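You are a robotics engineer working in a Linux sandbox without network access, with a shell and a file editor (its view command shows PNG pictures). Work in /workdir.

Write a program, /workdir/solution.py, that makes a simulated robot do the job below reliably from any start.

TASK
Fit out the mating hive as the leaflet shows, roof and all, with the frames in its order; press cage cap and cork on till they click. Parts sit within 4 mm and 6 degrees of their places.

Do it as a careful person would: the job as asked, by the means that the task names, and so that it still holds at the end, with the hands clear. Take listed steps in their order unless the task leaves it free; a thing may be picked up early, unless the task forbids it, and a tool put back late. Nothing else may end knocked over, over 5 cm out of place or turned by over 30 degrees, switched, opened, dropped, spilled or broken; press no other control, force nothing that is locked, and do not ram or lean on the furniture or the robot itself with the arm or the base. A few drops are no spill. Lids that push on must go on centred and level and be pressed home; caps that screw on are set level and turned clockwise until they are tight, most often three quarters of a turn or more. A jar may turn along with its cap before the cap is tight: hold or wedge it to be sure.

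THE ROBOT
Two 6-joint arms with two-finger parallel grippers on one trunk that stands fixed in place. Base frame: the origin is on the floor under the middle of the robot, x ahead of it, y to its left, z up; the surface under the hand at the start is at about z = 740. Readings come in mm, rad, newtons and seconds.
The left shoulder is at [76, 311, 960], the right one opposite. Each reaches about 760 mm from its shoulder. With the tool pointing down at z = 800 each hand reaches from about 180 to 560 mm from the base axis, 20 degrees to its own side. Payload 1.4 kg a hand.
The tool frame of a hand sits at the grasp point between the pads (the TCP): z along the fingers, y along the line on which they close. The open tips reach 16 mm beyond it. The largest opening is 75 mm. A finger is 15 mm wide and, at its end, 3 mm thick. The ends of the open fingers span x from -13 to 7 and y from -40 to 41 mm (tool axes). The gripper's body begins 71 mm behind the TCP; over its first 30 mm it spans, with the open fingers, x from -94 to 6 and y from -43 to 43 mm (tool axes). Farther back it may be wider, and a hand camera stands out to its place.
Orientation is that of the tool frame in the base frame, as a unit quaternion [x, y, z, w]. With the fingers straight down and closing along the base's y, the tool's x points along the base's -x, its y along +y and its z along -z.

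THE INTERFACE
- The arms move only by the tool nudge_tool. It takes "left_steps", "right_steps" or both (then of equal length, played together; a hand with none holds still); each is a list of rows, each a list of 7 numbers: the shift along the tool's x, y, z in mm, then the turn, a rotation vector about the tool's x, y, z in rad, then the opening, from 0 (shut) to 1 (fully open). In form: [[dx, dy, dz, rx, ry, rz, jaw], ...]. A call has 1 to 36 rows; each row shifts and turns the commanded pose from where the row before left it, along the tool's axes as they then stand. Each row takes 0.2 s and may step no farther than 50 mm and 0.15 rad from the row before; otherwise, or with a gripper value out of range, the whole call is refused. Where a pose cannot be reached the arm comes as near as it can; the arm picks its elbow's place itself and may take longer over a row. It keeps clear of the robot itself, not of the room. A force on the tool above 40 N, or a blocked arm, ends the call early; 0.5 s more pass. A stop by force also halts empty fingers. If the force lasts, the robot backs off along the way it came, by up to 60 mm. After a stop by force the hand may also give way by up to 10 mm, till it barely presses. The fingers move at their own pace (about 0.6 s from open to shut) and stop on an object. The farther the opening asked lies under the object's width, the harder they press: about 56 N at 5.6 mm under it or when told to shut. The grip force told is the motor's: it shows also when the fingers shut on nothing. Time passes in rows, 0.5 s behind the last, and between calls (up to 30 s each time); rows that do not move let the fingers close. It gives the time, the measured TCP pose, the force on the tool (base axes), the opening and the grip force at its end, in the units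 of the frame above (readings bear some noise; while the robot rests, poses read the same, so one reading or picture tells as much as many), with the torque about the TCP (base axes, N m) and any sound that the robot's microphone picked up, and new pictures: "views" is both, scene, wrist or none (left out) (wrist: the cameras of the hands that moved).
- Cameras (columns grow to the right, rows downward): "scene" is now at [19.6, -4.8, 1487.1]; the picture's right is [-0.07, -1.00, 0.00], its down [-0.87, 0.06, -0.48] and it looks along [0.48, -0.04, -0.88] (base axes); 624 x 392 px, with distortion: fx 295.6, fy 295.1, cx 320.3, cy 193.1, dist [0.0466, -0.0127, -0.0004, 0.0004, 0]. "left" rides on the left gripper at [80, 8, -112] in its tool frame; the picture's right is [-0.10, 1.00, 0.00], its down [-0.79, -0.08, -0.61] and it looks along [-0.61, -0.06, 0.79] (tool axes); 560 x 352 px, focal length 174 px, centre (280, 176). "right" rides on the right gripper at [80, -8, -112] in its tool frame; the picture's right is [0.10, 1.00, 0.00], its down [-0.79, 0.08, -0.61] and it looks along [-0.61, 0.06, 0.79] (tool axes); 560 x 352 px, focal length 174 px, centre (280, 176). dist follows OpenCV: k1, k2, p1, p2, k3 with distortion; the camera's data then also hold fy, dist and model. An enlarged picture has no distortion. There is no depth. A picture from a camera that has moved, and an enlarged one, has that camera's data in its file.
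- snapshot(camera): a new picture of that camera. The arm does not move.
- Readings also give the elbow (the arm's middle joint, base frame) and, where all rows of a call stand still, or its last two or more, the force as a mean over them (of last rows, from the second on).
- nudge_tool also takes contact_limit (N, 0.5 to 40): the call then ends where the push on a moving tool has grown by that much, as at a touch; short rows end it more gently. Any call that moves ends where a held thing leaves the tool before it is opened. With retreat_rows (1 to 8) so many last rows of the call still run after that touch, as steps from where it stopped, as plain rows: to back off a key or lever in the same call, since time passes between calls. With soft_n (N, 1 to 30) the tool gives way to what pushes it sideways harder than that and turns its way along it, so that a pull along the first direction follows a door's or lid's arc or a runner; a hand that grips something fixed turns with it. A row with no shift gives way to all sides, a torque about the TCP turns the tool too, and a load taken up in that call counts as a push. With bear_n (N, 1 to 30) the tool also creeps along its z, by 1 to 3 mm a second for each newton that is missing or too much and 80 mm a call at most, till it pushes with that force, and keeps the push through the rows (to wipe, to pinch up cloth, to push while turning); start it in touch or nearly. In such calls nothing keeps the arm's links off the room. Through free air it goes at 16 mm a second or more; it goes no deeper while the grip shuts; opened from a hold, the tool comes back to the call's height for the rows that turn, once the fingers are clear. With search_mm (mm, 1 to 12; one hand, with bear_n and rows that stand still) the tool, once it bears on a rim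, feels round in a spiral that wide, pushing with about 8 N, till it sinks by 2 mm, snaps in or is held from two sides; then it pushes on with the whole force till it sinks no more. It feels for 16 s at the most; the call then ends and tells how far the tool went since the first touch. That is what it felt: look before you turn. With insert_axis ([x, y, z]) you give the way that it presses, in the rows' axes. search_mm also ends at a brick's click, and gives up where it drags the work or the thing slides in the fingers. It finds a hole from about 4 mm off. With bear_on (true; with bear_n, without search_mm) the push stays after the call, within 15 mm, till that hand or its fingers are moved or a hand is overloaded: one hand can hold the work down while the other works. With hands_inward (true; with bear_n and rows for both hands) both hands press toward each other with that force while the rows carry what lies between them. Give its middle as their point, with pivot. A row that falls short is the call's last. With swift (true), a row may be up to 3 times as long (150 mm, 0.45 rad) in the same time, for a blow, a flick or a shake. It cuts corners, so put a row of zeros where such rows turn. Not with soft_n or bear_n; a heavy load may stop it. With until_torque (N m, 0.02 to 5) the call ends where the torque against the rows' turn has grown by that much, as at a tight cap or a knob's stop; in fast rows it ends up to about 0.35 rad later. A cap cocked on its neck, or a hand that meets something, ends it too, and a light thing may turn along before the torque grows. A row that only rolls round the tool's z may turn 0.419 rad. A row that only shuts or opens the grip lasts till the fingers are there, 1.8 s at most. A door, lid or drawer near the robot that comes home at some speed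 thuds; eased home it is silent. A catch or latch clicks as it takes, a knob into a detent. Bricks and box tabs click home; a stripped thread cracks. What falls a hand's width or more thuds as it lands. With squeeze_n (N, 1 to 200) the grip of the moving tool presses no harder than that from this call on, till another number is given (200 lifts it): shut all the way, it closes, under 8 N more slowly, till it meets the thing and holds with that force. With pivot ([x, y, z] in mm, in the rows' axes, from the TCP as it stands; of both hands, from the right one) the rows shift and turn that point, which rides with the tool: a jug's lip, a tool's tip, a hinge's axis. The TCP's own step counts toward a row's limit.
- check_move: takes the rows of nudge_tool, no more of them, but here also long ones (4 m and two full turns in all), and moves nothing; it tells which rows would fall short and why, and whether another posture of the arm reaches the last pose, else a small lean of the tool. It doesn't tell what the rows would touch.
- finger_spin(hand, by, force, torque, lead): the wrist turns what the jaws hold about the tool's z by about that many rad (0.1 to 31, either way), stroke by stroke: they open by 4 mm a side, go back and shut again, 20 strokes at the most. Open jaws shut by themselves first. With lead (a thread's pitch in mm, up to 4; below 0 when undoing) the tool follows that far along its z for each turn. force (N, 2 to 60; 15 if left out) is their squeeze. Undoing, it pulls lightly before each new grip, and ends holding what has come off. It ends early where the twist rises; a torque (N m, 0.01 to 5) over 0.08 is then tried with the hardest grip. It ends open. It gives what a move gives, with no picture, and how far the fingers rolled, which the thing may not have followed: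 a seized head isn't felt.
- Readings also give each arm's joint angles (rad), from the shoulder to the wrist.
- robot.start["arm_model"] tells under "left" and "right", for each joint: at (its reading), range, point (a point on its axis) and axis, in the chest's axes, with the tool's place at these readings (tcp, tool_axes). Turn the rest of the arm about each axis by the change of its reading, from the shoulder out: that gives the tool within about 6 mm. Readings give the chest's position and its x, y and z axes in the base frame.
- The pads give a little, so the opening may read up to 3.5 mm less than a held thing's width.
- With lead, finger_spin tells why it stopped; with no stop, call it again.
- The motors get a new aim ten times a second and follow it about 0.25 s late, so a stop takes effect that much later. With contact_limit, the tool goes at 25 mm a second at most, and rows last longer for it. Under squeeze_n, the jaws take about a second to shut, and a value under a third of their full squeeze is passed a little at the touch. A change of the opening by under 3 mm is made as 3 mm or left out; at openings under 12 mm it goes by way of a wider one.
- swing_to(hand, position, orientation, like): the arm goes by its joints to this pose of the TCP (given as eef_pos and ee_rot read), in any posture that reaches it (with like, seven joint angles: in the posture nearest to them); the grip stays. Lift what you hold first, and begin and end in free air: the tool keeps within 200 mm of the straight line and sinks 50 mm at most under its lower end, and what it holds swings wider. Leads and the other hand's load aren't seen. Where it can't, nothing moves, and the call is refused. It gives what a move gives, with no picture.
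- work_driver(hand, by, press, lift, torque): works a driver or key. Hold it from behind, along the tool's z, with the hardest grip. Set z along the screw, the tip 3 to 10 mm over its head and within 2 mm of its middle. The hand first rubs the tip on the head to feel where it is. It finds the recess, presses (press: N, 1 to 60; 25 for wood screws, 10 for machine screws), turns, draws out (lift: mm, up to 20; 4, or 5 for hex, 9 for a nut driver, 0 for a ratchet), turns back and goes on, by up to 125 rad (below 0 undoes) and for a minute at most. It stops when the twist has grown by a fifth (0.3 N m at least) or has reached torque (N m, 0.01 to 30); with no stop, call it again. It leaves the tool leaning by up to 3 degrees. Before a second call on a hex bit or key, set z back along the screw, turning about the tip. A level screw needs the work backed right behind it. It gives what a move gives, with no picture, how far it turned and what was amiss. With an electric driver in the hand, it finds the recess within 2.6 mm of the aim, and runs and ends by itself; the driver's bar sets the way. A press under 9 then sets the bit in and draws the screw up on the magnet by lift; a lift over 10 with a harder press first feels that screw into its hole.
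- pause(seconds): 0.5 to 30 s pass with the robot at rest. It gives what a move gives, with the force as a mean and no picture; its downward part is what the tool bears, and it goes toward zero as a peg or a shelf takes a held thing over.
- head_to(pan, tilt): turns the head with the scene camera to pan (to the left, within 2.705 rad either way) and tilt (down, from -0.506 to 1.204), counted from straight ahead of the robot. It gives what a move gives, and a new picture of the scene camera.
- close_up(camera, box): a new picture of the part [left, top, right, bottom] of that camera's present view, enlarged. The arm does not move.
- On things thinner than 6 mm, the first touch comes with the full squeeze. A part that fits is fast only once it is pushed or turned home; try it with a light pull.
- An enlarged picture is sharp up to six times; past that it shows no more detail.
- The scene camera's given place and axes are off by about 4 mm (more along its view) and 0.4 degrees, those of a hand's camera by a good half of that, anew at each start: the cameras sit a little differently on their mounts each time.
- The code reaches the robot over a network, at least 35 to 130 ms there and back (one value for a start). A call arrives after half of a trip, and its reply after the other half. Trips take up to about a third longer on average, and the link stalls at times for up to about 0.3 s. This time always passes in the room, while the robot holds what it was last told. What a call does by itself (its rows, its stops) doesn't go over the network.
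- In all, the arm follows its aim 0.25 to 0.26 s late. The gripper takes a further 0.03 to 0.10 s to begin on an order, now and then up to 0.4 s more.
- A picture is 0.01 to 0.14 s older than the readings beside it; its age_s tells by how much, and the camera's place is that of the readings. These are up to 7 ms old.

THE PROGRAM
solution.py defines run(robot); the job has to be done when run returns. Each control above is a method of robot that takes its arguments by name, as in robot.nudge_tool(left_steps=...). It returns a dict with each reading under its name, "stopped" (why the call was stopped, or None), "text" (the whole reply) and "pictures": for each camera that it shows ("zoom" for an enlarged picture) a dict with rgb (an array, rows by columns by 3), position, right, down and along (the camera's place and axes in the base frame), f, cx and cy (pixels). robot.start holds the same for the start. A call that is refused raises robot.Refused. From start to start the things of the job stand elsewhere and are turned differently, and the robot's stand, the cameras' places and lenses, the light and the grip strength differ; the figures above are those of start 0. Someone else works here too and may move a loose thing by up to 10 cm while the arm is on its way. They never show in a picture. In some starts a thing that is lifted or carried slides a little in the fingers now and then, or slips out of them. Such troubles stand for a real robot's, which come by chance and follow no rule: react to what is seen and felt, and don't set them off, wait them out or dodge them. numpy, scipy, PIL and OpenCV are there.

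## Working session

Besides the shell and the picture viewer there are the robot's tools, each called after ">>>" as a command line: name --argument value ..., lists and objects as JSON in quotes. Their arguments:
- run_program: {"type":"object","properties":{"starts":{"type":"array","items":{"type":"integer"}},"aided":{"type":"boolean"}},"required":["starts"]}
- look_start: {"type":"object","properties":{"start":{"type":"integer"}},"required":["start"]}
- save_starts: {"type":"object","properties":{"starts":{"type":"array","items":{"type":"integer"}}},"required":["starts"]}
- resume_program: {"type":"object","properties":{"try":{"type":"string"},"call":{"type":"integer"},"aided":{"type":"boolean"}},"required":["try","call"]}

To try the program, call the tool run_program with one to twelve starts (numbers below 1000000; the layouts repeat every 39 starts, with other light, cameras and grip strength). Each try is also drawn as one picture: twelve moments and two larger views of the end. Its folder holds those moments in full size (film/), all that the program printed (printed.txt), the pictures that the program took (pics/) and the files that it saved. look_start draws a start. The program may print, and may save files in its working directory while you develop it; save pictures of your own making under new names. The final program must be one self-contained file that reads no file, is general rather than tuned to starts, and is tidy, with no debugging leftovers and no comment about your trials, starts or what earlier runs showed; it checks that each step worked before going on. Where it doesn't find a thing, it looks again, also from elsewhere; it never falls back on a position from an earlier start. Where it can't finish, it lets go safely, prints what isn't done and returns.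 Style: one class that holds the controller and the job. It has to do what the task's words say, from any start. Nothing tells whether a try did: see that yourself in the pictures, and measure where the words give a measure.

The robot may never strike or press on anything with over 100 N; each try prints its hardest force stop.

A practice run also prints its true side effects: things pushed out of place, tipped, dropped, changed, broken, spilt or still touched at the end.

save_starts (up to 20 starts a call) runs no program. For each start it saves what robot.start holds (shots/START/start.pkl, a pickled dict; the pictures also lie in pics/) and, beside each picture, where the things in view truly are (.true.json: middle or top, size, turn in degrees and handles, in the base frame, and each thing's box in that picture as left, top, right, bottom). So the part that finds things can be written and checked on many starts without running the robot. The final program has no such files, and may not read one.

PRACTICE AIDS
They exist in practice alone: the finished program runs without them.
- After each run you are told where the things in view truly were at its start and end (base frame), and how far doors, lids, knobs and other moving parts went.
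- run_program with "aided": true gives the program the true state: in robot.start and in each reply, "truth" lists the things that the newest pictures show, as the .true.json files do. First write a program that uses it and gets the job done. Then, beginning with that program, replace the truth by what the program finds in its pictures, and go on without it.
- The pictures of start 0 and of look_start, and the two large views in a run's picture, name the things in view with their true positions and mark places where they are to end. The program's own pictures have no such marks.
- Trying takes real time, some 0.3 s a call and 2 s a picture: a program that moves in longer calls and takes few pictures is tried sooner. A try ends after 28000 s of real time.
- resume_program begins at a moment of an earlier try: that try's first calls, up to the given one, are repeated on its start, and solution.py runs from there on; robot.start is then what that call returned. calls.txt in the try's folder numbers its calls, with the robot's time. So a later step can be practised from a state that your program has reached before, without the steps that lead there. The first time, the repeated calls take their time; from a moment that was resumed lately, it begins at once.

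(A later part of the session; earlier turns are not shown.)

```bash
cd /workdir && cat src/68_control.py src/70_robot.py
```

```text
# ---------------------------------------------------------------- steering a soft arm
# An arm's error has 18 parts: each joint's fixed offset and passing drift, then its camera's shift and turn.

SLACK = np.array([0.25, 1.1, 0.9, 1.1, 0.8, 0.85]) * DEG  # how far friction holds each joint behind its aim
JUMP = np.array([0.1, 0.17, 0.2, 0.27, 0.13, 0.12]) * DEG  # how unevenly each joint slips
STIFFNESS = np.array([80e3, 80e3, 80e3, 10e3, 10e3, 10e3])  # N mm a rad
DRIFT = 0.4 * DEG
ERROR_SPREADS = np.r_[np.array([1.0, 1.8, 2.0, 2.2, 2.0, 2.2]) * DEG, np.full(6, DRIFT), 2, 2, 2, np.full(3, 0.3 * DEG)]
JOINT_CHOICES = np.array(list(product((0, 1), repeat=6)), float)


def joints_of(reply, hand):
    q, side = reply[hand + "_joint angles"], SIDE[hand]
    return np.array([-side * q[0], q[1], q[3], q[4], side * (q[5] - np.pi / 2), -side * q[6]])


def new_arm(hand, start):
    q = joints_of(start, hand)
    usual = solve(hand, pose((400, 150 * SIDE[hand], 820), (0, np.pi, 0)))[0]
    tip = np.c_[point_rates(hand, usual, forward(hand, usual)[:3, 3])[:3], np.zeros((3, 12))]
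    return Record(hand=hand, q=q, aim=q, slack=SLACK.copy(), sag=np.zeros(6), jaw=FULL_OPENING, opening=FULL_OPENING,
                  mount=inverse(forward(hand, q)) @ camera_pose(start["pictures"][hand]), error=np.zeros(18),
                  doubt=np.linalg.inv(np.diag(ERROR_SPREADS ** -2.0) + tip.T @ tip / 7 ** 2), table=TABLE_TONE,
                  lens=view_of(start["pictures"][hand], pose()), parked=False, calibrated=False,
                  held=None, width=0.0, grip=None, first_grip=None, origin=None, way_out=[])


def offsets_of(arm):
    return arm.error[:6] + arm.error[6:12]


def tool_of(arm):
    return forward(arm.hand, arm.q + offsets_of(arm))


def eye_of(arm):
    return tool_of(arm) @ arm.mount @ pose(arm.error[12:15], arm.error[15:])


def note_posture(arm, q):
    """Takes new joint readings; the drift of a joint that has moved is no longer known."""
    kept = np.r_[np.ones(6), np.exp(-np.abs(q - arm.q) / 0.15), np.ones(6)]
    arm.q, arm.error = q, arm.error * kept
    arm.doubt = arm.doubt * np.outer(kept, kept) + np.diag((1 - kept ** 2) * DRIFT ** 2 + (0.015 * ERROR_SPREADS) ** 2)


def eye_play(arm):
    """The twists by which a hand's camera may be off, and the arm's error that goes with each."""
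    joints = joint_twists(arm.hand, arm.q + offsets_of(arm))
    rates = np.c_[joints, joints, freedoms(eye_of(arm), np.ones(6))]
    twists = np.linalg.cholesky(rates @ arm.doubt @ rates.T)
    return twists, np.linalg.solve(twists, rates @ arm.doubt).T


def point_rates(hand, q, point):
    """How each joint shifts a point that rides on the tool, and how it turns the tool."""
    twists = joint_twists(hand, q)
    return np.r_[twists[:3] + np.cross(twists[3:].T, point).T, twists[3:]]


def within_limits(aims):
    return np.clip(aims, np.maximum(JOINT_LOW + 0.012, [-9, -9, ELBOW_CRANK + 0.1, -9, -9, -9]), JOINT_HIGH - 0.012)


def rows_through(poses, jaw):
    """Rows for nudge_tool that lead through poses."""
    rows = []
    for start, end in zip(poses, poses[1:]):
        count = int(max(np.linalg.norm(end[:3, 3] - start[:3, 3]) / 48, np.linalg.norm(turn_of(inverse(start) @ end)) / 0.145))
        marks = between(start, end, np.linspace(0, 1, count + 2))
        steps = inverse(marks[:-1]) @ marks[1:]
        rows += np.c_[steps[:, :3, 3], turn_of(steps), np.full(count + 1, jaw / FULL_OPENING)].tolist()
    return rows


def paced(hand, path, speed):
    """A posture for each row along a path, at a speed in mm a row, easing in and out."""
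    lengths = np.r_[0, np.cumsum(span(hand, path[:-1], path[1:]) + 1e-6)]
    tools = forward(hand, path)
    travel = max(np.linalg.norm(np.diff(tools[:, :3, 3], axis=0), axis=1).sum(), 0.6 * lengths[-1])
    count = int(travel / speed) + 2
    strides = np.minimum(np.arange(count) + 0.8, np.arange(count)[::-1] + 0.5).clip(max=2.5)
    marks = np.cumsum(strides) / strides.sum() * lengths[-1]
    return np.array([np.interp(marks, lengths, angles) for angles in path.T]).T


def aims_for(arm, path):
    """Aims that run ahead of a path by as much as friction holds the joints back; and how each joint ends."""
    reached, senses = arm.q, [np.zeros(6)]
    for q in path:
        moved = np.abs(q - reached) > 0.0014
        senses.append(np.where(moved, np.sign(q - reached), senses[-1]))
        reached = np.where(moved, q, reached)
    senses = np.array(senses[1:] + senses[-1:])
    leads = np.where(senses == 0, 0.6 * (arm.aim - arm.q - arm.sag), senses * arm.slack)
    leads[0] *= 0.75
    return np.r_[[arm.q], path] + arm.sag + leads, senses[-1]


def give(hand, q, wrench):
    """How far the aim must lie beyond a posture for the tool to exert a wrench."""
    return wrench @ joint_twists(hand, q) / STIFFNESS


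def no_loads(tools):
    return np.zeros((len(tools), 6))


def clicked(heard):
    return "snap" in heard or "click" in heard


def correction(arm, goal, point, weights):
    """The weighted miss of a point on the tool, and an aim that mends it with the joints that suit best."""
    at = tool_of(arm)
    miss = weights @ np.r_[carry(goal, point) - carry(at, point), turn_of(goal @ inverse(at))]
    rates = weights @ point_rates(arm.hand, arm.q + offsets_of(arm), carry(at, point))
    chosen = rates * JOINT_CHOICES[:, None]
    turns = np.linalg.solve(np.swapaxes(chosen, 1, 2) @ chosen + 60 * np.eye(6), (miss @ chosen)[..., None])[..., 0]
    left = ((miss - turns @ rates.T) ** 2).sum(1) + 0.5 * JOINT_CHOICES @ ((rates * JUMP) ** 2).sum(0)
    turn, lead = turns[1 + left[1:].argmin()], arm.aim - arm.q - arm.sag
    sense = np.sign(turn)
    lead = np.where(sense == 0, 0.6 * lead, np.where(lead * sense > 0.6 * arm.slack, lead, 0.7 * sense * arm.slack))
    return np.linalg.norm(miss), arm.q + turn + arm.sag + lead


def miss_weights(axis, along, radius):
    """Weights for a miss: less along an axis than across it, and a turn counts by how far it moves a radius."""
    weights = np.diag([1.0, 1, 1, radius, radius, radius])
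    weights[:3, :3] -= (1 - along) * np.outer(axis, axis)
    return weights


# ---------------------------------------------------------------- the controller and the job

PARKING = {hand: pose((130, 560 * side, 1000), (0, np.pi, 0)) for hand, side in SIDE.items()}
OVERVIEW = np.array([(300, 640, TABLE), (300, -660, TABLE), (190, 0, TABLE), (800, 0, TABLE + 90)])
TABLE_SPOTS = np.array(list(product(np.arange(230, 830, 25), np.arange(-575.0, 576, 25))))
LARGE = ("box", "roof", "crown board", "leaflet", "foundation frame", "honey frame", "brood frame", "second brood frame",
         "rack", "feeder", "parts block")
SMALL = ("cap", "cork", "landing board", "float", "cage", "guard")
PARTS = ("box", *(part.name for part in STEPS))
KINDS = {name: name for name in LARGE + SMALL} | {part.name: part.kind for part in STEPS}


class HiveFitter:
    """Keeps track of the arms and of the things on the table, and fits out the hive.

    A move that goes wrong raises RuntimeError; the job then frees its hands, looks again and plans anew.
    """

    def __init__(self, robot):
        self.robot = robot
        self.arms = {hand: new_arm(hand, robot.start) for hand in HANDS}
        self.head = None
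        self.things = {}
        self.lost = {}
        self.ground = None
        self.at_hand = None
        self.fetched = []
        self.clicked = set()
        self.heard = ""
        self.dice = np.random.default_rng(0)
        grasps_of.cache_clear()

    def obstacles(self, *but):
        """The known things but for some, and what has been fitted on those."""
        names = {rider.name for thing in but if thing for rider in self.riders(thing)}
        return [thing for thing in self.things.values() if thing.name not in names]

    def riders(self, base):
        """A thing and all that has been fitted on it."""
        return [base] + [rider for thing in self.things.values() if thing.base == base.name for rider in self.riders(thing)]

    def shift(self, thing, at):
        change = at @ inverse(thing.at)
        for rider in self.riders(thing):
            rider.at = change @ rider.at

    def follow(self, arm, grip):
        if arm.held:
            self.shift(arm.held, tool_of(arm) @ grip)

    def forget(self, thing):
        """Drops what was known of a thing; the arms keep off the place where it was last till it is found."""
        for rider in self.riders(thing):
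            self.lost[rider.name] = body("heap", pose((*middle_of(rider)[:2], TABLE)))
            self.clicked.discard(rider.name)
            del self.things[rider.name]

    # ------------------------------------------------------------ moving

    def order(self, control, **arguments):
        """Calls one of the robot's controls and takes in the readings."""
        try:
            reply = getattr(self.robot, control)(**arguments)
        except self.robot.Refused as refusal:
            raise RuntimeError(f"{control} was refused: {refusal}") from refusal
        for hand, arm in self.arms.items():
            if hand + "_opening" in reply:
                note_posture(arm, joints_of(reply, hand))
                arm.opening = reply[hand + "_opening"]
                self.follow(arm, arm.grip)
        self.heard += "".join(line for line in reply.get("text", "").splitlines() if line.startswith("heard"))
        return reply

    def swing(self, arm, aim):
        at = forward(arm.hand, aim)
        self.order("swing_to", hand=arm.hand, position=at[:3, 3].tolist(),
                   orientation=Rotation.from_matrix(at[:3, :3]).as_quat().tolist())
        arm.aim = aim

    def relax(self, arm):
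        """Sets an arm's aim to where it is, so that it presses on nothing."""
        self.swing(arm, within_limits(arm.q + arm.sag))

    def nudge(self, arm, aims, **options):
        aims = within_limits(aims)
        rows = rows_through(forward(arm.hand, np.r_[[arm.aim], aims]), arm.jaw)
        arm.aim, arm.parked = aims[-1], False
        for first in range(0, len(rows), 36):
            reply = self.order("nudge_tool", **{arm.hand + "_steps": rows[first:first + 36]}, **options)
            if reply["stopped"] or "out of reach" in reply["text"]:
                self.relax(arm)
                raise RuntimeError(f"the {arm.hand} arm was {reply['stopped'] or 'short of its aim'}")

    def drive(self, arm, path, speed, loads=None):
        """Leads an arm along postures. loads gives the wrenches for tool poses in touch; in free air it learns its lag."""
        start = arm.q
        path = paced(arm.hand, np.r_[[start], path - offsets_of(arm)], speed)
        aims, senses = aims_for(arm, path)
        if loads:
            path = np.r_[[start], path] + offsets_of(arm)
            aims += [give(arm.hand, q, wrench) for q, wrench in zip(path, loads(forward(arm.hand, path)))]
        self.nudge(arm, aims)
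        if not loads:
            lag = (arm.aim - arm.q - arm.sag - senses * arm.slack) * (senses * (arm.q - start) > 0.03)
            arm.slack = (arm.slack + 0.1 * senses * lag).clip(0.5 * SLACK, 2 * SLACK)
            arm.sag = arm.sag + (0.5 if arm.held else 0.1) * lag

    def glide(self, arm, poses, speed=12, loads=None):
        """Leads the tool in straight lines through poses."""
        corners = [tool_of(arm), *poses]
        line = np.concatenate([between(a, b, np.linspace(0, 1, 7)[1:]) for a, b in zip(corners, corners[1:])])
        path, room = solve(arm.hand, line)
        if room.min() < -0.04:
            raise RuntimeError(f"the {arm.hand} arm doesn't reach")
        self.drive(arm, path, speed, loads)

    def settle(self, arm, goal, point, weights, within, tries=5):
        """Corrects the arm till a point on the tool is where the goal would put it."""
        for _ in range(tries):
            miss, aim = correction(arm, goal, point, weights)
            if miss < within:
                return
            self.nudge(arm, [(arm.aim + aim) / 2, aim])

    def travel(self, arm, goal, opening=None):
        """Takes the tool through free air to a pose, the other arm out of its way."""
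        if goal is not PARKING[arm.hand]:
            self.park(self.arms[OTHER[arm.hand]])
        arm.jaw = arm.jaw if opening is None else min(opening, FULL_OPENING)
        own, obstacles = hand_balls(arm.hand, max(arm.opening, arm.jaw)), [*self.obstacles(arm.held), *self.lost.values()]
        if arm.held:
            own = np.r_[own, carry_balls(arm.grip, filling(arm.held.kind))]

        def clearance(postures):
            balls = np.concatenate([carry_balls(forward(arm.hand, postures), own),
                                    arm_balls(arm.hand, postures)[..., 3:, :]], -2)
            sides = (780 - np.abs(balls[..., 1]) - balls[..., 3]).min(-1)
            as_read = off_robot(carry_balls(forward(arm.hand, postures - offsets_of(arm)), own[:len(HAND)]))
            if arm.held:
                sides = np.minimum(sides, -40 - off_table(carry(forward(arm.hand, postures), carry(arm.grip, [arm.held.shape.middle])), self.ground))
            return np.min([gaps(balls, obstacles).min(-1), over_table(balls), off_robot(balls), as_read, sides], axis=0)

        end, room = solve(arm.hand, goal)
        path = find_path(arm.hand, arm.q + offsets_of(arm), end, clearance, self.dice) if room > -0.02 else None
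        if path is None:
            raise RuntimeError(f"the {arm.hand} arm finds no way")
        self.drive(arm, np.concatenate([np.linspace(a, b, 6)[1:] for a, b in zip(path, path[1:])]), 26 if arm.held else 34)

    def park(self, arm):
        if not arm.parked:
            self.travel(arm, PARKING[arm.hand])
            arm.parked = True

    def set_jaws(self, arm, opening):
        arm.jaw = min(opening, FULL_OPENING)
        self.nudge(arm, [arm.aim] * 2)
```

```bash
cd /workdir && cat src/72_look.py src/75_handle.py src/77_slide.py
```

```text
    # ------------------------------------------------------------ looking

    def blind_balls(self):
        return np.concatenate([np.r_[carry_balls(tool_of(arm), hand_balls(hand, arm.opening)) + [0, 0, 0, 2],
                                     arm_balls(hand, arm.q + offsets_of(arm)) + [0, 0, 0, 12]]
                               for hand, arm in self.arms.items()])

    def hand_view(self, arm, focus=None):
        """A picture from a hand, enlarged around some points if they are given."""
        arm.lens.at = eye_of(arm)
        if focus is None:
            picture = self.order("snapshot", camera=arm.hand)["pictures"][arm.hand]
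        else:
            picture = self.order("close_up", camera=arm.hand, box=box_around(arm.lens, focus, 1.5, 3.2))["pictures"]["zoom"]
        view = view_of(picture, eye_of(arm), self.blind_balls())
        view.table = arm.table = balance(view, arm.table)
        view.play, view.errors = eye_play(arm)
        return view

    def head_view(self, focus):
        """A picture from the head, enlarged around some points."""
        picture = self.order("close_up", camera="scene", box=box_around(self.head, focus, 2, 6))["pictures"]["zoom"]
        view = view_of(picture, self.head.at, self.blind_balls())
        view.table = balance(view, self.head.table)
        view.play = freedoms(view.at, [3, 3, 2, 0.15 * DEG, 0.15 * DEG, 0.15 * DEG])
        return view

    def showing(self, views):
        """The things of which the views should show something, the sharpest first."""
        things, finest = [thing for thing in self.obstacles() if thing.kind != "leaflet"], {}
        marks = [carry(thing.at, thing.shape.edges[:, :2].mean(1)) for thing in things]
        points, owners = np.concatenate(marks), np.repeat(np.arange(len(things)), list(map(len, marks)))
        for view in views:
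            grain = np.linalg.norm(points - view.at[:3, 3], axis=1) / view.f
            for k in np.flatnonzero(visible(view, things, points) & (grain < 2.5)):
                finest[owners[k]] = min(finest.get(owners[k], np.inf), grain[k])
        return [things[number] for number in sorted(finest, key=finest.get)]

    def match(self, views, wanted, carrier, unsure, loose, width):
        """Fits the views' cameras and the wanted things to each other; the first view is the carrier's.

        An unsure thing may have slid, and if loose it may also be tilted or raised; width widens all that.
        What the views don't bear out stays as it was known.
        """
        held = carrier and carrier.held
        load = self.riders(held) if held else []
        play = [([view, *load * (view is views[0])], view.play) for view in views]
        for thing in wanted:
            radius, slides = np.linalg.norm(thing.shape.half), not thing.base or thing.kind == "crown board"
            if thing is held:
                twists = width * freedoms(tool_of(carrier), [2.5, 1.2, 2.5, 1.5 * DEG, 4 * DEG, 1.5 * DEG])
            elif thing is unsure and loose:
                twists = in_the_air(thing, 2.5 * width, width * min(2.5 / radius, 0.06))[1]
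            else:
                spread = (1 + 1.5 * slides) * width if thing is unsure else 0.4 + 0.4 * slides + slides * bool(thing.base)
                twists = on_table(thing, spread, spread / radius)[1]
            play.append((self.riders(thing), twists))
        before = [thing.at for thing in wanted]
        result = fit(views, self.obstacles(), wanted, play)
        for thing, at in zip(wanted, before):
            if support(result, thing) < 0.2 and not thing.base:
                self.shift(thing, at)
        return result

    def interpret(self, views, carrier=None, unsure=None, loose=False, guesses=()):
        """Matches views in several ways, each from what was known, and keeps the best fit.

        guesses are other poses from which the unsure thing may have slid; they are given the benefit of the doubt.
        """
        chief = [thing for thing in (carrier and carrier.held, unsure) if thing]
        wanted = chief + [thing for thing in self.showing(views) if all(thing is not other for other in chief)][:8]
        members = [*views, *self.obstacles()]
        known, best = [member.at for member in members], None
        for guess, width in (*[(guess, 1) for guess in guesses], (None, 1), (None, 3)):
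            if width > 1 and best.merit > WELL_BORNE + 0.03:
                break
            for member, at in zip(members, known):
                member.at = at
            if guess is not None:
                self.shift(unsure, guess)
            if carrier:
                self.follow(carrier, carrier.first_grip)
            result = self.match(views, wanted, carrier, unsure, loose and guess is None, width)
            result.merit = np.mean([support(result, thing) for thing in chief] or [support(result)]) + 0.04 * (guess is not None)
            if not best or result.merit > best.merit + 0.03:
                best, best.views, best.poses = result, views, [member.at for member in members]
        for member, at in zip(members, best.poses):
            member.at = at
        return best

    def look(self, arm, focus=None, with_head=False, **doubts):
        """Takes a picture from a hand and learns from it where the hand, its load and the things around are; gives the fit."""
        views = [self.hand_view(arm, focus)]
        if with_head:
            shown = [corners_of(thing) for thing in (arm.held, doubts.get("unsure")) if thing]
            views.append(self.head_view(np.concatenate(shown)))
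        result = self.interpret(views, arm, **doubts)
        if support(result) > 0.2:
            errors, arm.calibrated = views[0].errors, True
            arm.error = arm.error + errors @ result.amounts[:6]
            arm.doubt = arm.doubt - 0.9 * errors @ (np.eye(6) - result.covariance[:6, :6]) @ errors.T
        if arm.held:
            if support(result, arm.held) > 0.25:
                arm.grip = inverse(tool_of(arm)) @ arm.held.at
            if mismatch(arm.held.kind, arm.grip, arm.first_grip) > 8 or with_head and support(result, arm.held) > 0.5:
                arm.first_grip = arm.grip
            self.follow(arm, arm.grip)
        return result

    def sight(self, arm, thing, **options):
        """Looks at a thing that the hand is about to work on; it may have been moved meanwhile."""
        before = thing.at
        result = self.look(arm, unsure=thing, loose=not thing.base and not lies_firmly(thing), **options)
        if support(result, thing) < WELL_BORNE and not thing.base:
            views = [result.views[0], self.head_view(around(thing.at, 170))]
            if max(self.refind(thing, views, 125), support(result, thing) - 0.05) < 0.22 and thing.kind != "box":
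                self.forget(thing)
                raise RuntimeError(f"the {thing.name} is gone")
        if mismatch(thing.kind, thing.at, before) > 22:
            raise RuntimeError(f"the {thing.name} isn't where it was")

    def refind(self, thing, views, reach):
        """Searches views for a thing that has slid from its known place; gives how well its pose is then borne out."""
        others, centre = self.obstacles(thing), pose(middle_of(thing) * [1, 1, 0])
        rest = spin(Z, -heading(thing.at)) @ inverse(centre) @ thing.at
        known = credit(proof(views, self.obstacles(), thing))
        found = search(views, others, thing.kind, [rest], centre[:2, 3], (reach, reach))
        if found and credit(found.proof) > max(known + 0.08, 0.35):
            self.shift(thing, nearest(thing.kind, found.at, thing.at))
            return credit(found.proof)
        return known

    def face(self, points, needs, arms):
        """Brings the best of some hands to where its camera shows the neediest points; gives that arm."""
        best = max((choose_viewpoint(arm, points, needs, self.obstacles(), self.dice) for arm in arms), key=lambda v: v.merit)
        self.travel(best.arm, best.tool)
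        return best.arm

    # ------------------------------------------------------------ taking and putting

    def pinch(self, thing, move):
        """Brings the fingers round a thing and shuts them."""
        arm, self.at_hand = self.arms[move.hand], (thing.kind, move.tool)
        self.travel(arm, thing.at @ move.tool @ BACKING[-1], move.openings[0])
        self.sight(arm, thing)
        weights = miss_weights((thing.at @ move.tool)[:3, 2], 0.7, 25)
        self.glide(arm, [thing.at @ move.tool @ BACKING[2]])
        self.settle(arm, thing.at @ move.tool @ BACKING[2], 8 * Z, weights, 2.5, 2)
        self.sight(arm, thing, focus=around(thing.at @ move.tool, 45))
        goal = thing.at @ move.tool
        self.settle(arm, goal @ BACKING[2], 8 * Z, weights, 1.6, 4)
        for target in (goal @ BACKING[1], goal):
            self.glide(arm, [target], 6, no_loads)
            if (inverse(target) @ tool_of(arm))[2, 3] < -7:
                raise RuntimeError(f"the fingers met something by the {thing.name}")
        self.settle(arm, goal, 8 * Z, weights, 1.6, 3)
        self.set_jaws(arm, 0)
        if abs(arm.opening - move.width + 1) > min(3.5, move.width / 2 + 0.5):
            raise RuntimeError(f"the {thing.name} isn't between the fingers")
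        return arm

    def take(self, thing, move):
        """Grasps a thing and lifts it clear."""
        arm = self.pinch(thing, move)
        off = inverse(tool_of(arm)) @ thing.at @ move.tool
        thing.base = None
        arm.held, arm.width, arm.origin, arm.way_out = thing, arm.opening, move, []
        arm.grip = arm.first_grip = pose(off[:3, 3] * [1, 0, 1], turn_of(off) * Y) @ inverse(move.tool)
        if len(move.leave) > 1:
            self.glide(arm, pose(move.leave[1:, :3, 3] - move.leave[0, :3, 3]) @ tool_of(arm))
        return arm

    def let_go(self, arm, opening):
        """Opens the fingers and draws them back."""
        self.relax(arm)
        arm.held = None
        self.set_jaws(arm, opening)
        arm.sag = np.zeros(6)
        back = tool_of(arm) @ BACKING
        balls = carry_balls(back, hand_balls(arm.hand, arm.opening))
        margins = np.minimum(gaps(balls, self.obstacles(), 2.0).min(1), off_robot(balls) - 8)
        free = np.minimum.accumulate((solve(arm.hand, back)[1] > -0.03) & (margins > margins[0] - 3))
        if free[1]:
            self.glide(arm, back[free][1:])

    def feed(self, arm, at, point, lag=5.5):
        """Brings the held thing to a pose in strides, short at first; tells whether a point of it got there unhindered."""
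        goal, point = at @ inverse(arm.grip), carry(arm.grip, point)
        way = carry(goal, point) - carry(tool_of(arm), point)
        length, weights = np.linalg.norm(way), miss_weights(Z, 1, max(np.linalg.norm(arm.held.shape.half), 40))
        short = [done for done in (3, 6, 9, 12) if done < length - 2]
        for done in [*short, *np.linspace(length, max(short, default=0), int(length / 13) + 1, endpoint=False)[::-1]]:
            target = pose((done - length) * unit(way)) @ goal
            aim = correction(arm, target, point, weights)[1]
            self.nudge(arm, np.linspace(arm.aim, aim, 3 + (done not in short))[1:])
            if (carry(target, point) - carry(tool_of(arm), point)) @ unit(way) > lag - 1.3 * (done in short):
                return False
        return True

    def press(self, arm, force, till_click):
        """Pushes with the fingers, harder and harder up to a force."""
        start, postures = arm.aim, arm.q + offsets_of(arm)
        for newtons in np.arange(np.linalg.norm(force), 0, -6)[::-1]:
            if till_click and clicked(self.heard):
                break
            aim = start + give(arm.hand, postures, wrench_at(tool_of(arm)[:3, 3], newtons * unit(force)))
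            try:
                self.nudge(arm, [(arm.aim + aim) / 2, aim, aim])
            except RuntimeError:
                break

    def set_down(self, arm, way, opening):
        """Puts the held thing on the table."""
        thing = arm.held
        self.travel(arm, way[-1] @ inverse(arm.grip))
        self.look(arm)
        self.glide(arm, [way[1] @ inverse(arm.grip)], 8)
        self.settle(arm, way[1] @ inverse(arm.grip), carry(arm.grip, thing.shape.middle), miss_weights(Z, 0.5, 60), 2, 3)
        self.feed(arm, pose(-2.5 * Z) @ way[0], thing.shape.middle)
        self.let_go(arm, opening)
        thing.at = pose((middle_of(thing) - carry(way[0], thing.shape.middle)) * [1, 1, 0]) @ way[0]
        self.sight(arm, thing)

    def line_up(self, arm, target, at, point, weights, within):
        """Looks and corrects till a point of the held thing stays where a pose in a target's axes wants it."""
        for turn in range(4):
            goal, tip = target.at @ at @ inverse(arm.grip), carry(arm.grip, point)
            if turn and correction(arm, goal, tip, weights)[0] < 1.3 * within:
                break
            self.settle(arm, goal, tip, weights, within if turn else 2.5)
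            if turn < 3:
                focus = np.r_[corners_of(arm.held), around(arm.held.at @ pose(point), 40)]
                self.look(arm, focus, with_head=True, unsure=target)

    def insert(self, arm, part, way, gates, engaged):
        """Brings the held part in along its way (in its base's axes); where it catches, it is drawn back and aimed anew."""
        thing, base = arm.held, self.things[part.base]
        inward, radius = unit(way[0, :3, 3] - way[1, :3, 3]), np.linalg.norm(thing.shape.half[:2])
        aside, weights = np.array([X, np.cross(inward, X)]), miss_weights(base.at[:3, :3] @ inward, 0.4, max(radius, 15))
        home, clicks = np.allclose(way[0, :3, 3], part.seat[:3, 3], atol=1), part.push == CLICKING_PUSH
        self.heard, arm.way_out = "", base.at @ way
        for gate in sorted(gates, reverse=True):
            point, beyond = gates[gate], max([other for other in gates if other < gate], default=0)
            target = self.things[part.guide] if part.guide and beyond else base
            marks = way if target is base else inverse(SEATS[target.name]) @ way
            for attempt in range(8):
                dither = pose(0.9 * attempt ** 0.5 * np.array([np.cos(2.4 * attempt), np.sin(2.4 * attempt)]) @ aside)
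                if attempt:
                    outward = -base.at[:3, :3] @ inward
                    depth = (carry(target.at @ marks[gate], point) - carry(thing.at, point)) @ outward
                    self.relax(arm)
                    self.glide(arm, [pose(depth * outward) @ tool_of(arm)], 8, no_loads)
                elif engaged:
                    squared = base.at @ way[0]
                    squared[:3, 3] += carry(thing.at, point) - carry(squared, point)
                    self.glide(arm, [squared @ inverse(arm.grip)], 4, no_loads)
                elif gate == max(gates):
                    self.glide(arm, [target.at @ marks[gate] @ inverse(arm.grip)], 8, no_loads)
                if attempt or not engaged:
                    self.line_up(arm, target, dither @ marks[gate], point, weights, 1.5 if radius > 120 or beyond else 1.0)
                end = marks[beyond] if beyond else pose(1.5 * inward) @ dither @ marks[0]
                if self.feed(arm, target.at @ end, point, part.lag):
                    if home and not beyond:
                        self.press(arm, base.at[:3, :3] @ inward * part.push, clicks)
                    if not clicks:
                        break
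                if clicks and clicked(self.heard):
                    self.clicked.add(part.name)
                    break
            else:
                raise RuntimeError(f"the {thing.name} doesn't go in")
        if part.name == "crown board":
            self.line_up(arm, base, way[0], 0 * Z, miss_weights(Z, 0, radius), 1.2)

    # ------------------------------------------------------------ sliding

    def drag(self, thing, route):
        """Pinches a thing and slides it along as much of a route as one hold allows."""
        stroke = choose_stroke(thing.kind, route, self.obstacles(thing) + self.riders(thing)[1:])
        if not stroke:
            raise RuntimeError(f"no hand can slide the {thing.name}")
        arm = self.pinch(thing, stroke)
        grip = inverse(tool_of(arm)) @ thing.at
        try:
            self.glide(arm, stroke.join[1:] @ inverse(grip), 8,
                       lambda tools: drag_loads(thing.kind, tools @ grip, carry(tools, 10 * Z)))
        finally:
            at = tool_of(arm) @ grip
            self.shift(thing, pose((*at[:2, 3], TABLE), heading(at) * Z))
        self.let_go(arm, stroke.openings[1])
        self.sight(arm, thing)

    def shove(self, thing, stroke):
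        """Moves a thing with a stroke of the shut fingers."""
        arm, direction = self.arms[stroke.hand], unit(stroke.shift)
        way, change = inverse(thing.at) @ stroke.way, inverse(thing.at) @ stroke.poses[0, -1]
        above = pose(8 * Z * stroke.bearing)
        self.travel(arm, above @ stroke.way[0] @ BACKING[-1], 0)
        self.sight(arm, thing)
        way = thing.at @ way
        self.glide(arm, [above @ way[0] @ BACKING[1]], 8)
        self.settle(arm, above @ way[0] @ BACKING[1], 12 * Z, miss_weights(Z, 1, 15), 2, 3)
        self.glide(arm, [above @ way[0], way[0]], 5, no_loads)
        force = RUBS.get(thing.kind, 0.3) * direction + stroke.bearing * BEARING * (0.6 * direction - Z)
        self.glide(arm, way[1:], 6, lambda tools: wrench_at(carry(tools, 12 * Z), force))
        start, thing.at = thing.at, thing.at @ change
        self.relax(arm)
        self.glide(arm, above @ pose(-5 * direction * (not stroke.bearing)) @ tool_of(arm) @ BACKING[[0, 1, 3]])
        result = self.look(arm, with_head=True, unsure=thing, guesses=between(start, thing.at, [0.75, 0.5, 0]))
        if support(result, thing) < WELL_BORNE + 0.15:
            self.refind(thing, result.views, 70)
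```

```bash
cd /workdir && cat src/78_job.py src/79_run.py
```

```text
    # ------------------------------------------------------------ the job

    def stops_for(self, thing, kept_clear=(), rests=1):
        """Ways to set a thing down, in its first few rests, that leave the floor before the entrance free."""
        due = self.due()[0]
        apron = [body("apron", self.things["box"].at)] * (due in STEPS[:2] and (due.name != thing.name or bool(kept_clear)))
        return [way for rest in rests_of(thing.kind)[:rests]
                for way in free_stops(thing.kind, rest, self.obstacles(thing), [*apron, *kept_clear], self.ground)]

    def plan(self, thing, goals, ignored=()):
        """The moves that take a thing to one of some ways, were some other things gone; None if there are none."""
        obstacles, upright = self.obstacles(thing, *ignored), thing.at[2, :3] @ rests_of(thing.kind)[0][2, :3] > 0.9
        loose = [other for other in obstacles if other.kind in CLEARING and not other.base]
        return choose_moves(grasps_of(thing.kind), lifting_way(thing.kind, thing.at, obstacles),
                            [way for way in goals if gaps(carry_balls(way, filling(thing.kind)), loose).min() > 0],
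                            partial(self.stops_for, thing, rests=1 if upright else 4), obstacles, self.ground)

    @staticmethod
    def can_lift(thing, obstacles):
        return bool(best_hold(grasps_of(thing.kind), lifting_way(thing.kind, thing.at, obstacles), obstacles))

    def plan_shove(self, thing, goals, ignored=()):
        """A stroke toward where a hand can take a thing, best with a grasp that suits its only goal; None if none helps."""
        grasps, obstacles = grasps_of(thing.kind), self.obstacles(thing, *ignored)
        choices = [np.tile(np.isfinite(rough_costs(grasps, turned_about(thing))).any((0, 1)), (2, 1))]
        if len(goals) == 1:
            balls = carry_balls(goals[0][0] @ grasps.tools, hand_balls("left", grasps.widths + 9))
            suited = np.isfinite(rough_costs(grasps, goals)[0]) & (gaps(balls, obstacles).min(1) > 1)
            choices.append(choices[0] & np.repeat(suited.reshape(2, -1, grasps.alike).any(2), grasps.alike, axis=1))
        return next(filter(None, (choose_shove(thing, useful, obstacles, self.dice) for useful in choices if useful.any())), None)

    def move_to_stop(self, thing, move):
        self.set_down(self.take(thing, move), move.join, move.openings[1])

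    def clear_away(self, thing, kept_clear, staying):
        """Takes a loose thing a step toward a place where it is out of the way; tells whether it could."""
        if thing.kind == "box":
            stand = choose_stand(self.things, self.ground, kept_clear)
            return len(stand.route) > 1 and self.move_box(stand, staying)
        stops = self.stops_for(thing, kept_clear) or self.stops_for(thing, kept_clear[-2:])
        moves = self.plan(thing, stops)
        if moves:
            self.move_to_stop(thing, moves[0])
        return bool(moves) or self.unblock(thing, stops, staying)

    def unblock(self, thing, goals, staying):
        """Shoves a thing that no hand can bring to its goals, or clears away what keeps the hand off; tells whether it could."""
        ends = np.array([[*middle_of(thing), 0], *[[*way[-1, :3, 3], 0] for way in goals if len(goals) == 1]])
        near = [other for other in self.obstacles(thing, *staying) if not other.base and gaps(ends, [other], 240.0).min() < 240]
        loose = sorted((other for other in near if other.kind in CLEARING), key=lambda other: -CLEARING[other.kind])
        boxes = [other for other in near if other.kind == "box"]
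        planners = [self.plan] + [self.plan_shove] * (not self.can_lift(thing, self.obstacles(thing)))
        for ignored, planner in list(product([[], *filter(None, (loose, boxes and boxes + loose))], planners))[1:]:
            found = planner(thing, goals, ignored)
            if not found:
                continue
            for other in ignored:
                fewer = [kept for kept in ignored if kept is not other]
                without = fewer and planner(thing, goals, fewer)
                ignored, found = (fewer, without) if without else (ignored, found)
            if not ignored:
                self.shove(thing, found)
                return True
            if len(staying) < 3 and any(self.clear_away(other, lanes_of(thing, found), [*staying, thing]) for other in ignored[::-1]):
                return True
        return False

    def shut_in(self, stand):
        """The loose parts that no hand could take, were the box at the end of its route."""
        fixed = [thing for thing in self.obstacles() if thing.name not in PARTS]
        for part in STEPS:
            thing = self.things[part.name]
            if not thing.base and part.kind in CLEARING and self.fetched.count(part.name) < 4:
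                if not self.can_lift(thing, [*fixed, body("box", stand.route[-1])]) and (CLEARING[part.kind] < 20 or self.can_lift(thing, fixed)):
                    yield thing

    def move_box(self, stand, staying, fetched=()):
        """Clears one thing out of the box's way, or else slides the box along its route; tells whether it could."""
        kept_clear = [body("box", at) for at in stand.route] + [body("apron", stand.route[-1])]
        for thing in [*stand.blockers, *fetched]:
            self.fetched.append(thing.name)
            blocks = any(thing is other for other in stand.blockers)
            if self.clear_away(thing, kept_clear, [*staying, *[self.things["box"]] * blocks]):
                return True
        if len(stand.route) > 1 and not stand.blockers:
            self.drag(self.things["box"], smoothed(stand.route))
            return True
        return False

    def place_box(self):
        """Turns and slides the box toward where the arms can work on it; tells whether it already stands there."""
        stand = choose_stand(self.things, self.ground)
        if self.move_box(stand, [], list(self.shut_in(stand))):
            return False
        if stand.blockers:
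            raise RuntimeError(f"the {stand.blockers[0].name} is in the box's way")
        return True

    def fit_part(self, part):
        """Takes a part a step toward its seat; tells whether it is there."""
        thing, base = self.things[part.name], self.things[part.base]
        seat, gate = base.at @ part.seat, min(part.gates)
        (shift, turn), outward = off_seat(part.kind, thing.at, seat), part.way[gate, :3, 3] - part.seat[:3, 3]
        engaged = (np.linalg.norm(turn) < 22 * DEG and np.linalg.norm(np.cross(shift, unit(outward))) < 13
                   and np.linalg.norm(shift) < np.linalg.norm(outward) + 8)
        if engaged:
            way, gates = np.array([part.seat, pose(part.way[gate, :3, 3])]), {1: part.gates[gate]}
            moves = choose_moves(grasps_of(part.kind), thing.at[None], [base.at @ way], list, self.obstacles(thing), self.ground)
        else:
            way, gates = part.way, part.gates
            moves = self.plan(thing, [base.at @ way])
        if not moves or len(moves) > 1:
            if moves:
                self.move_to_stop(thing, moves[0])
            elif not self.unblock(thing, [base.at @ way], [self.things["box"]]) and (self.things["crown board"].base or self.place_box()):
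                raise RuntimeError(f"no hand can bring the {part.name} to its place")
            return False
        way = inverse(base.at) @ moves[0].join
        arm = self.take(thing, moves[0])
        if not engaged:
            self.travel(arm, base.at @ way[-1] @ inverse(arm.grip))
            self.sight(arm, base, with_head=True)
            self.glide(arm, base.at @ way[:max(gates):-1] @ inverse(arm.grip))
        self.insert(arm, part, way, gates, engaged and shift @ unit(outward) > 2.5)
        self.let_go(arm, moves[0].openings[1])
        return self.inspect(part, arm)

    def sits_right(self, part):
        """Tells whether a part is on its seat, as far as it is known, and if so notes that it is fitted."""
        thing, seat = self.things[part.name], self.things[part.base].at @ part.seat
        shift, turn = off_seat(part.kind, thing.at, seat)
        level = np.abs(carry(thing.at, thing.shape.hull)[:, 2] - carry(seat, thing.shape.hull)[:, 2]).max() < 4.5
        placed = np.linalg.norm(shift[:2]) < part.play and abs(turn[2]) * thing.shape.half[:2].max() < part.play + 0.5
        if part.push == CLICKING_PUSH:
            level, placed, shift = part.name in self.clicked, np.linalg.norm(shift) < 12, 0 * shift
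        thing.base = part.base if level and placed else None
        if thing.base:
            self.shift(thing, nearest(part.kind, seat @ pose(shift * [1, 1, 0], turn * Z), thing.at))
        return bool(thing.base)

    def inspect(self, part, arm=None):
        """Looks at a part that has been put, in doubt also from elsewhere; tells whether it sits right."""
        thing, base = self.things[part.name], self.things[part.base]
        thing.base = None
        for again in (False, True):
            seat = nearest(part.kind, base.at @ part.seat, thing.at)
            focus, doubts = np.r_[corners_of(thing), around(seat, 30)], {"unsure": thing, "loose": True, "guesses": [seat]}
            if again:
                points = carry(seat, thing.shape.edges[:, :2].mean(1))
                arm = self.face(points, np.ones(len(points)), self.arms.values())
                self.look(arm)
            if arm:
                shown = support(self.look(arm, focus, with_head=True, **doubts), thing)
            else:
                shown = support(self.interpret([self.head_view(np.r_[focus, corners_of(base)])], **doubts), thing)
            if (shown > 0.25 or again and part.name in self.clicked) and self.sits_right(part):
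                return True
            if arm and shown > (0.2 if again else WELL_BORNE):
                return False
        self.forget(thing)
        raise RuntimeError(f"the {part.name} doesn't show at its place")

    def look_over(self, parts):
        """Inspects fitted parts once more, from the head; those that have shifted are due again."""
        for part in parts:
            if self.things[part.name].base:
                for arm in self.arms.values():
                    self.park(arm)
                self.inspect(part)
        return True

    # ------------------------------------------------------------ getting out of trouble

    def free_hand(self, arm):
        """Puts back what a hand still holds, or else opens it, and parks it."""
        if arm.parked:
            return
        self.relax(arm)
        if arm.held and arm.opening > max(arm.width - 4, 1.5) and len(arm.origin.leave) > 1:
            way, arm.way_out = arm.way_out, []
            if len(way):
                outer = way[np.linalg.norm((way - way[0])[:, :3, 3], axis=1) > np.linalg.norm((arm.held.at - way[0])[:3, 3])]
                self.glide(arm, np.r_[outer[:-1], way[-1:]] @ inverse(arm.grip), 8, no_loads)
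            self.set_down(arm, arm.origin.leave, arm.origin.openings[0])
        else:
            if arm.held and len(arm.origin.leave) > 1:
                self.forget(arm.held)
            self.let_go(arm, max(arm.jaw, arm.opening + 10))
        self.park(arm)

    def persist(self, action):
        """Repeats an action till it tells that its aim is met, recovering from troubles; tells whether it was met."""
        troubles, shaken = 0, False
        for _ in range(24):
            try:
                if shaken:
                    for arm in self.arms.values():
                        self.free_hand(arm)
                    self.survey()
                shaken, self.at_hand = False, None
                if action():
                    return True
            except RuntimeError as trouble:
                print(f"Trouble: {trouble}.")
                if self.at_hand:
                    shun(*self.at_hand)
                troubles, shaken, self.at_hand = troubles + 1, True, None
                if troubles > 7:
                    break
        return False

    def give_up(self):
        """Leaves both hands empty and clear, as far as that can be done."""
        for arm, _ in product(self.arms.values(), range(3)):
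            try:
                self.free_hand(arm)
            except RuntimeError as trouble:
                print(f"Trouble: {trouble}.")

    def due(self):
        return [part for part in STEPS if part.name not in self.things or not self.things[part.name].base]

    def run(self):
        going = self.persist(self.survey) and self.persist(self.place_box)
        for _ in range(len(STEPS) + 6):
            if going and self.due():
                part = self.due()[0]
                going = (self.persist(partial(self.fit_part, part))
                         and self.persist(partial(self.look_over, RECHECKS.get(part.name, []))))
        self.give_up()
        print("Not fitted: " + ", ".join(part.name for part in self.due()) + "." if self.due() else "The hive is fitted out.")


def run(robot):
    HiveFitter(robot).run()
```

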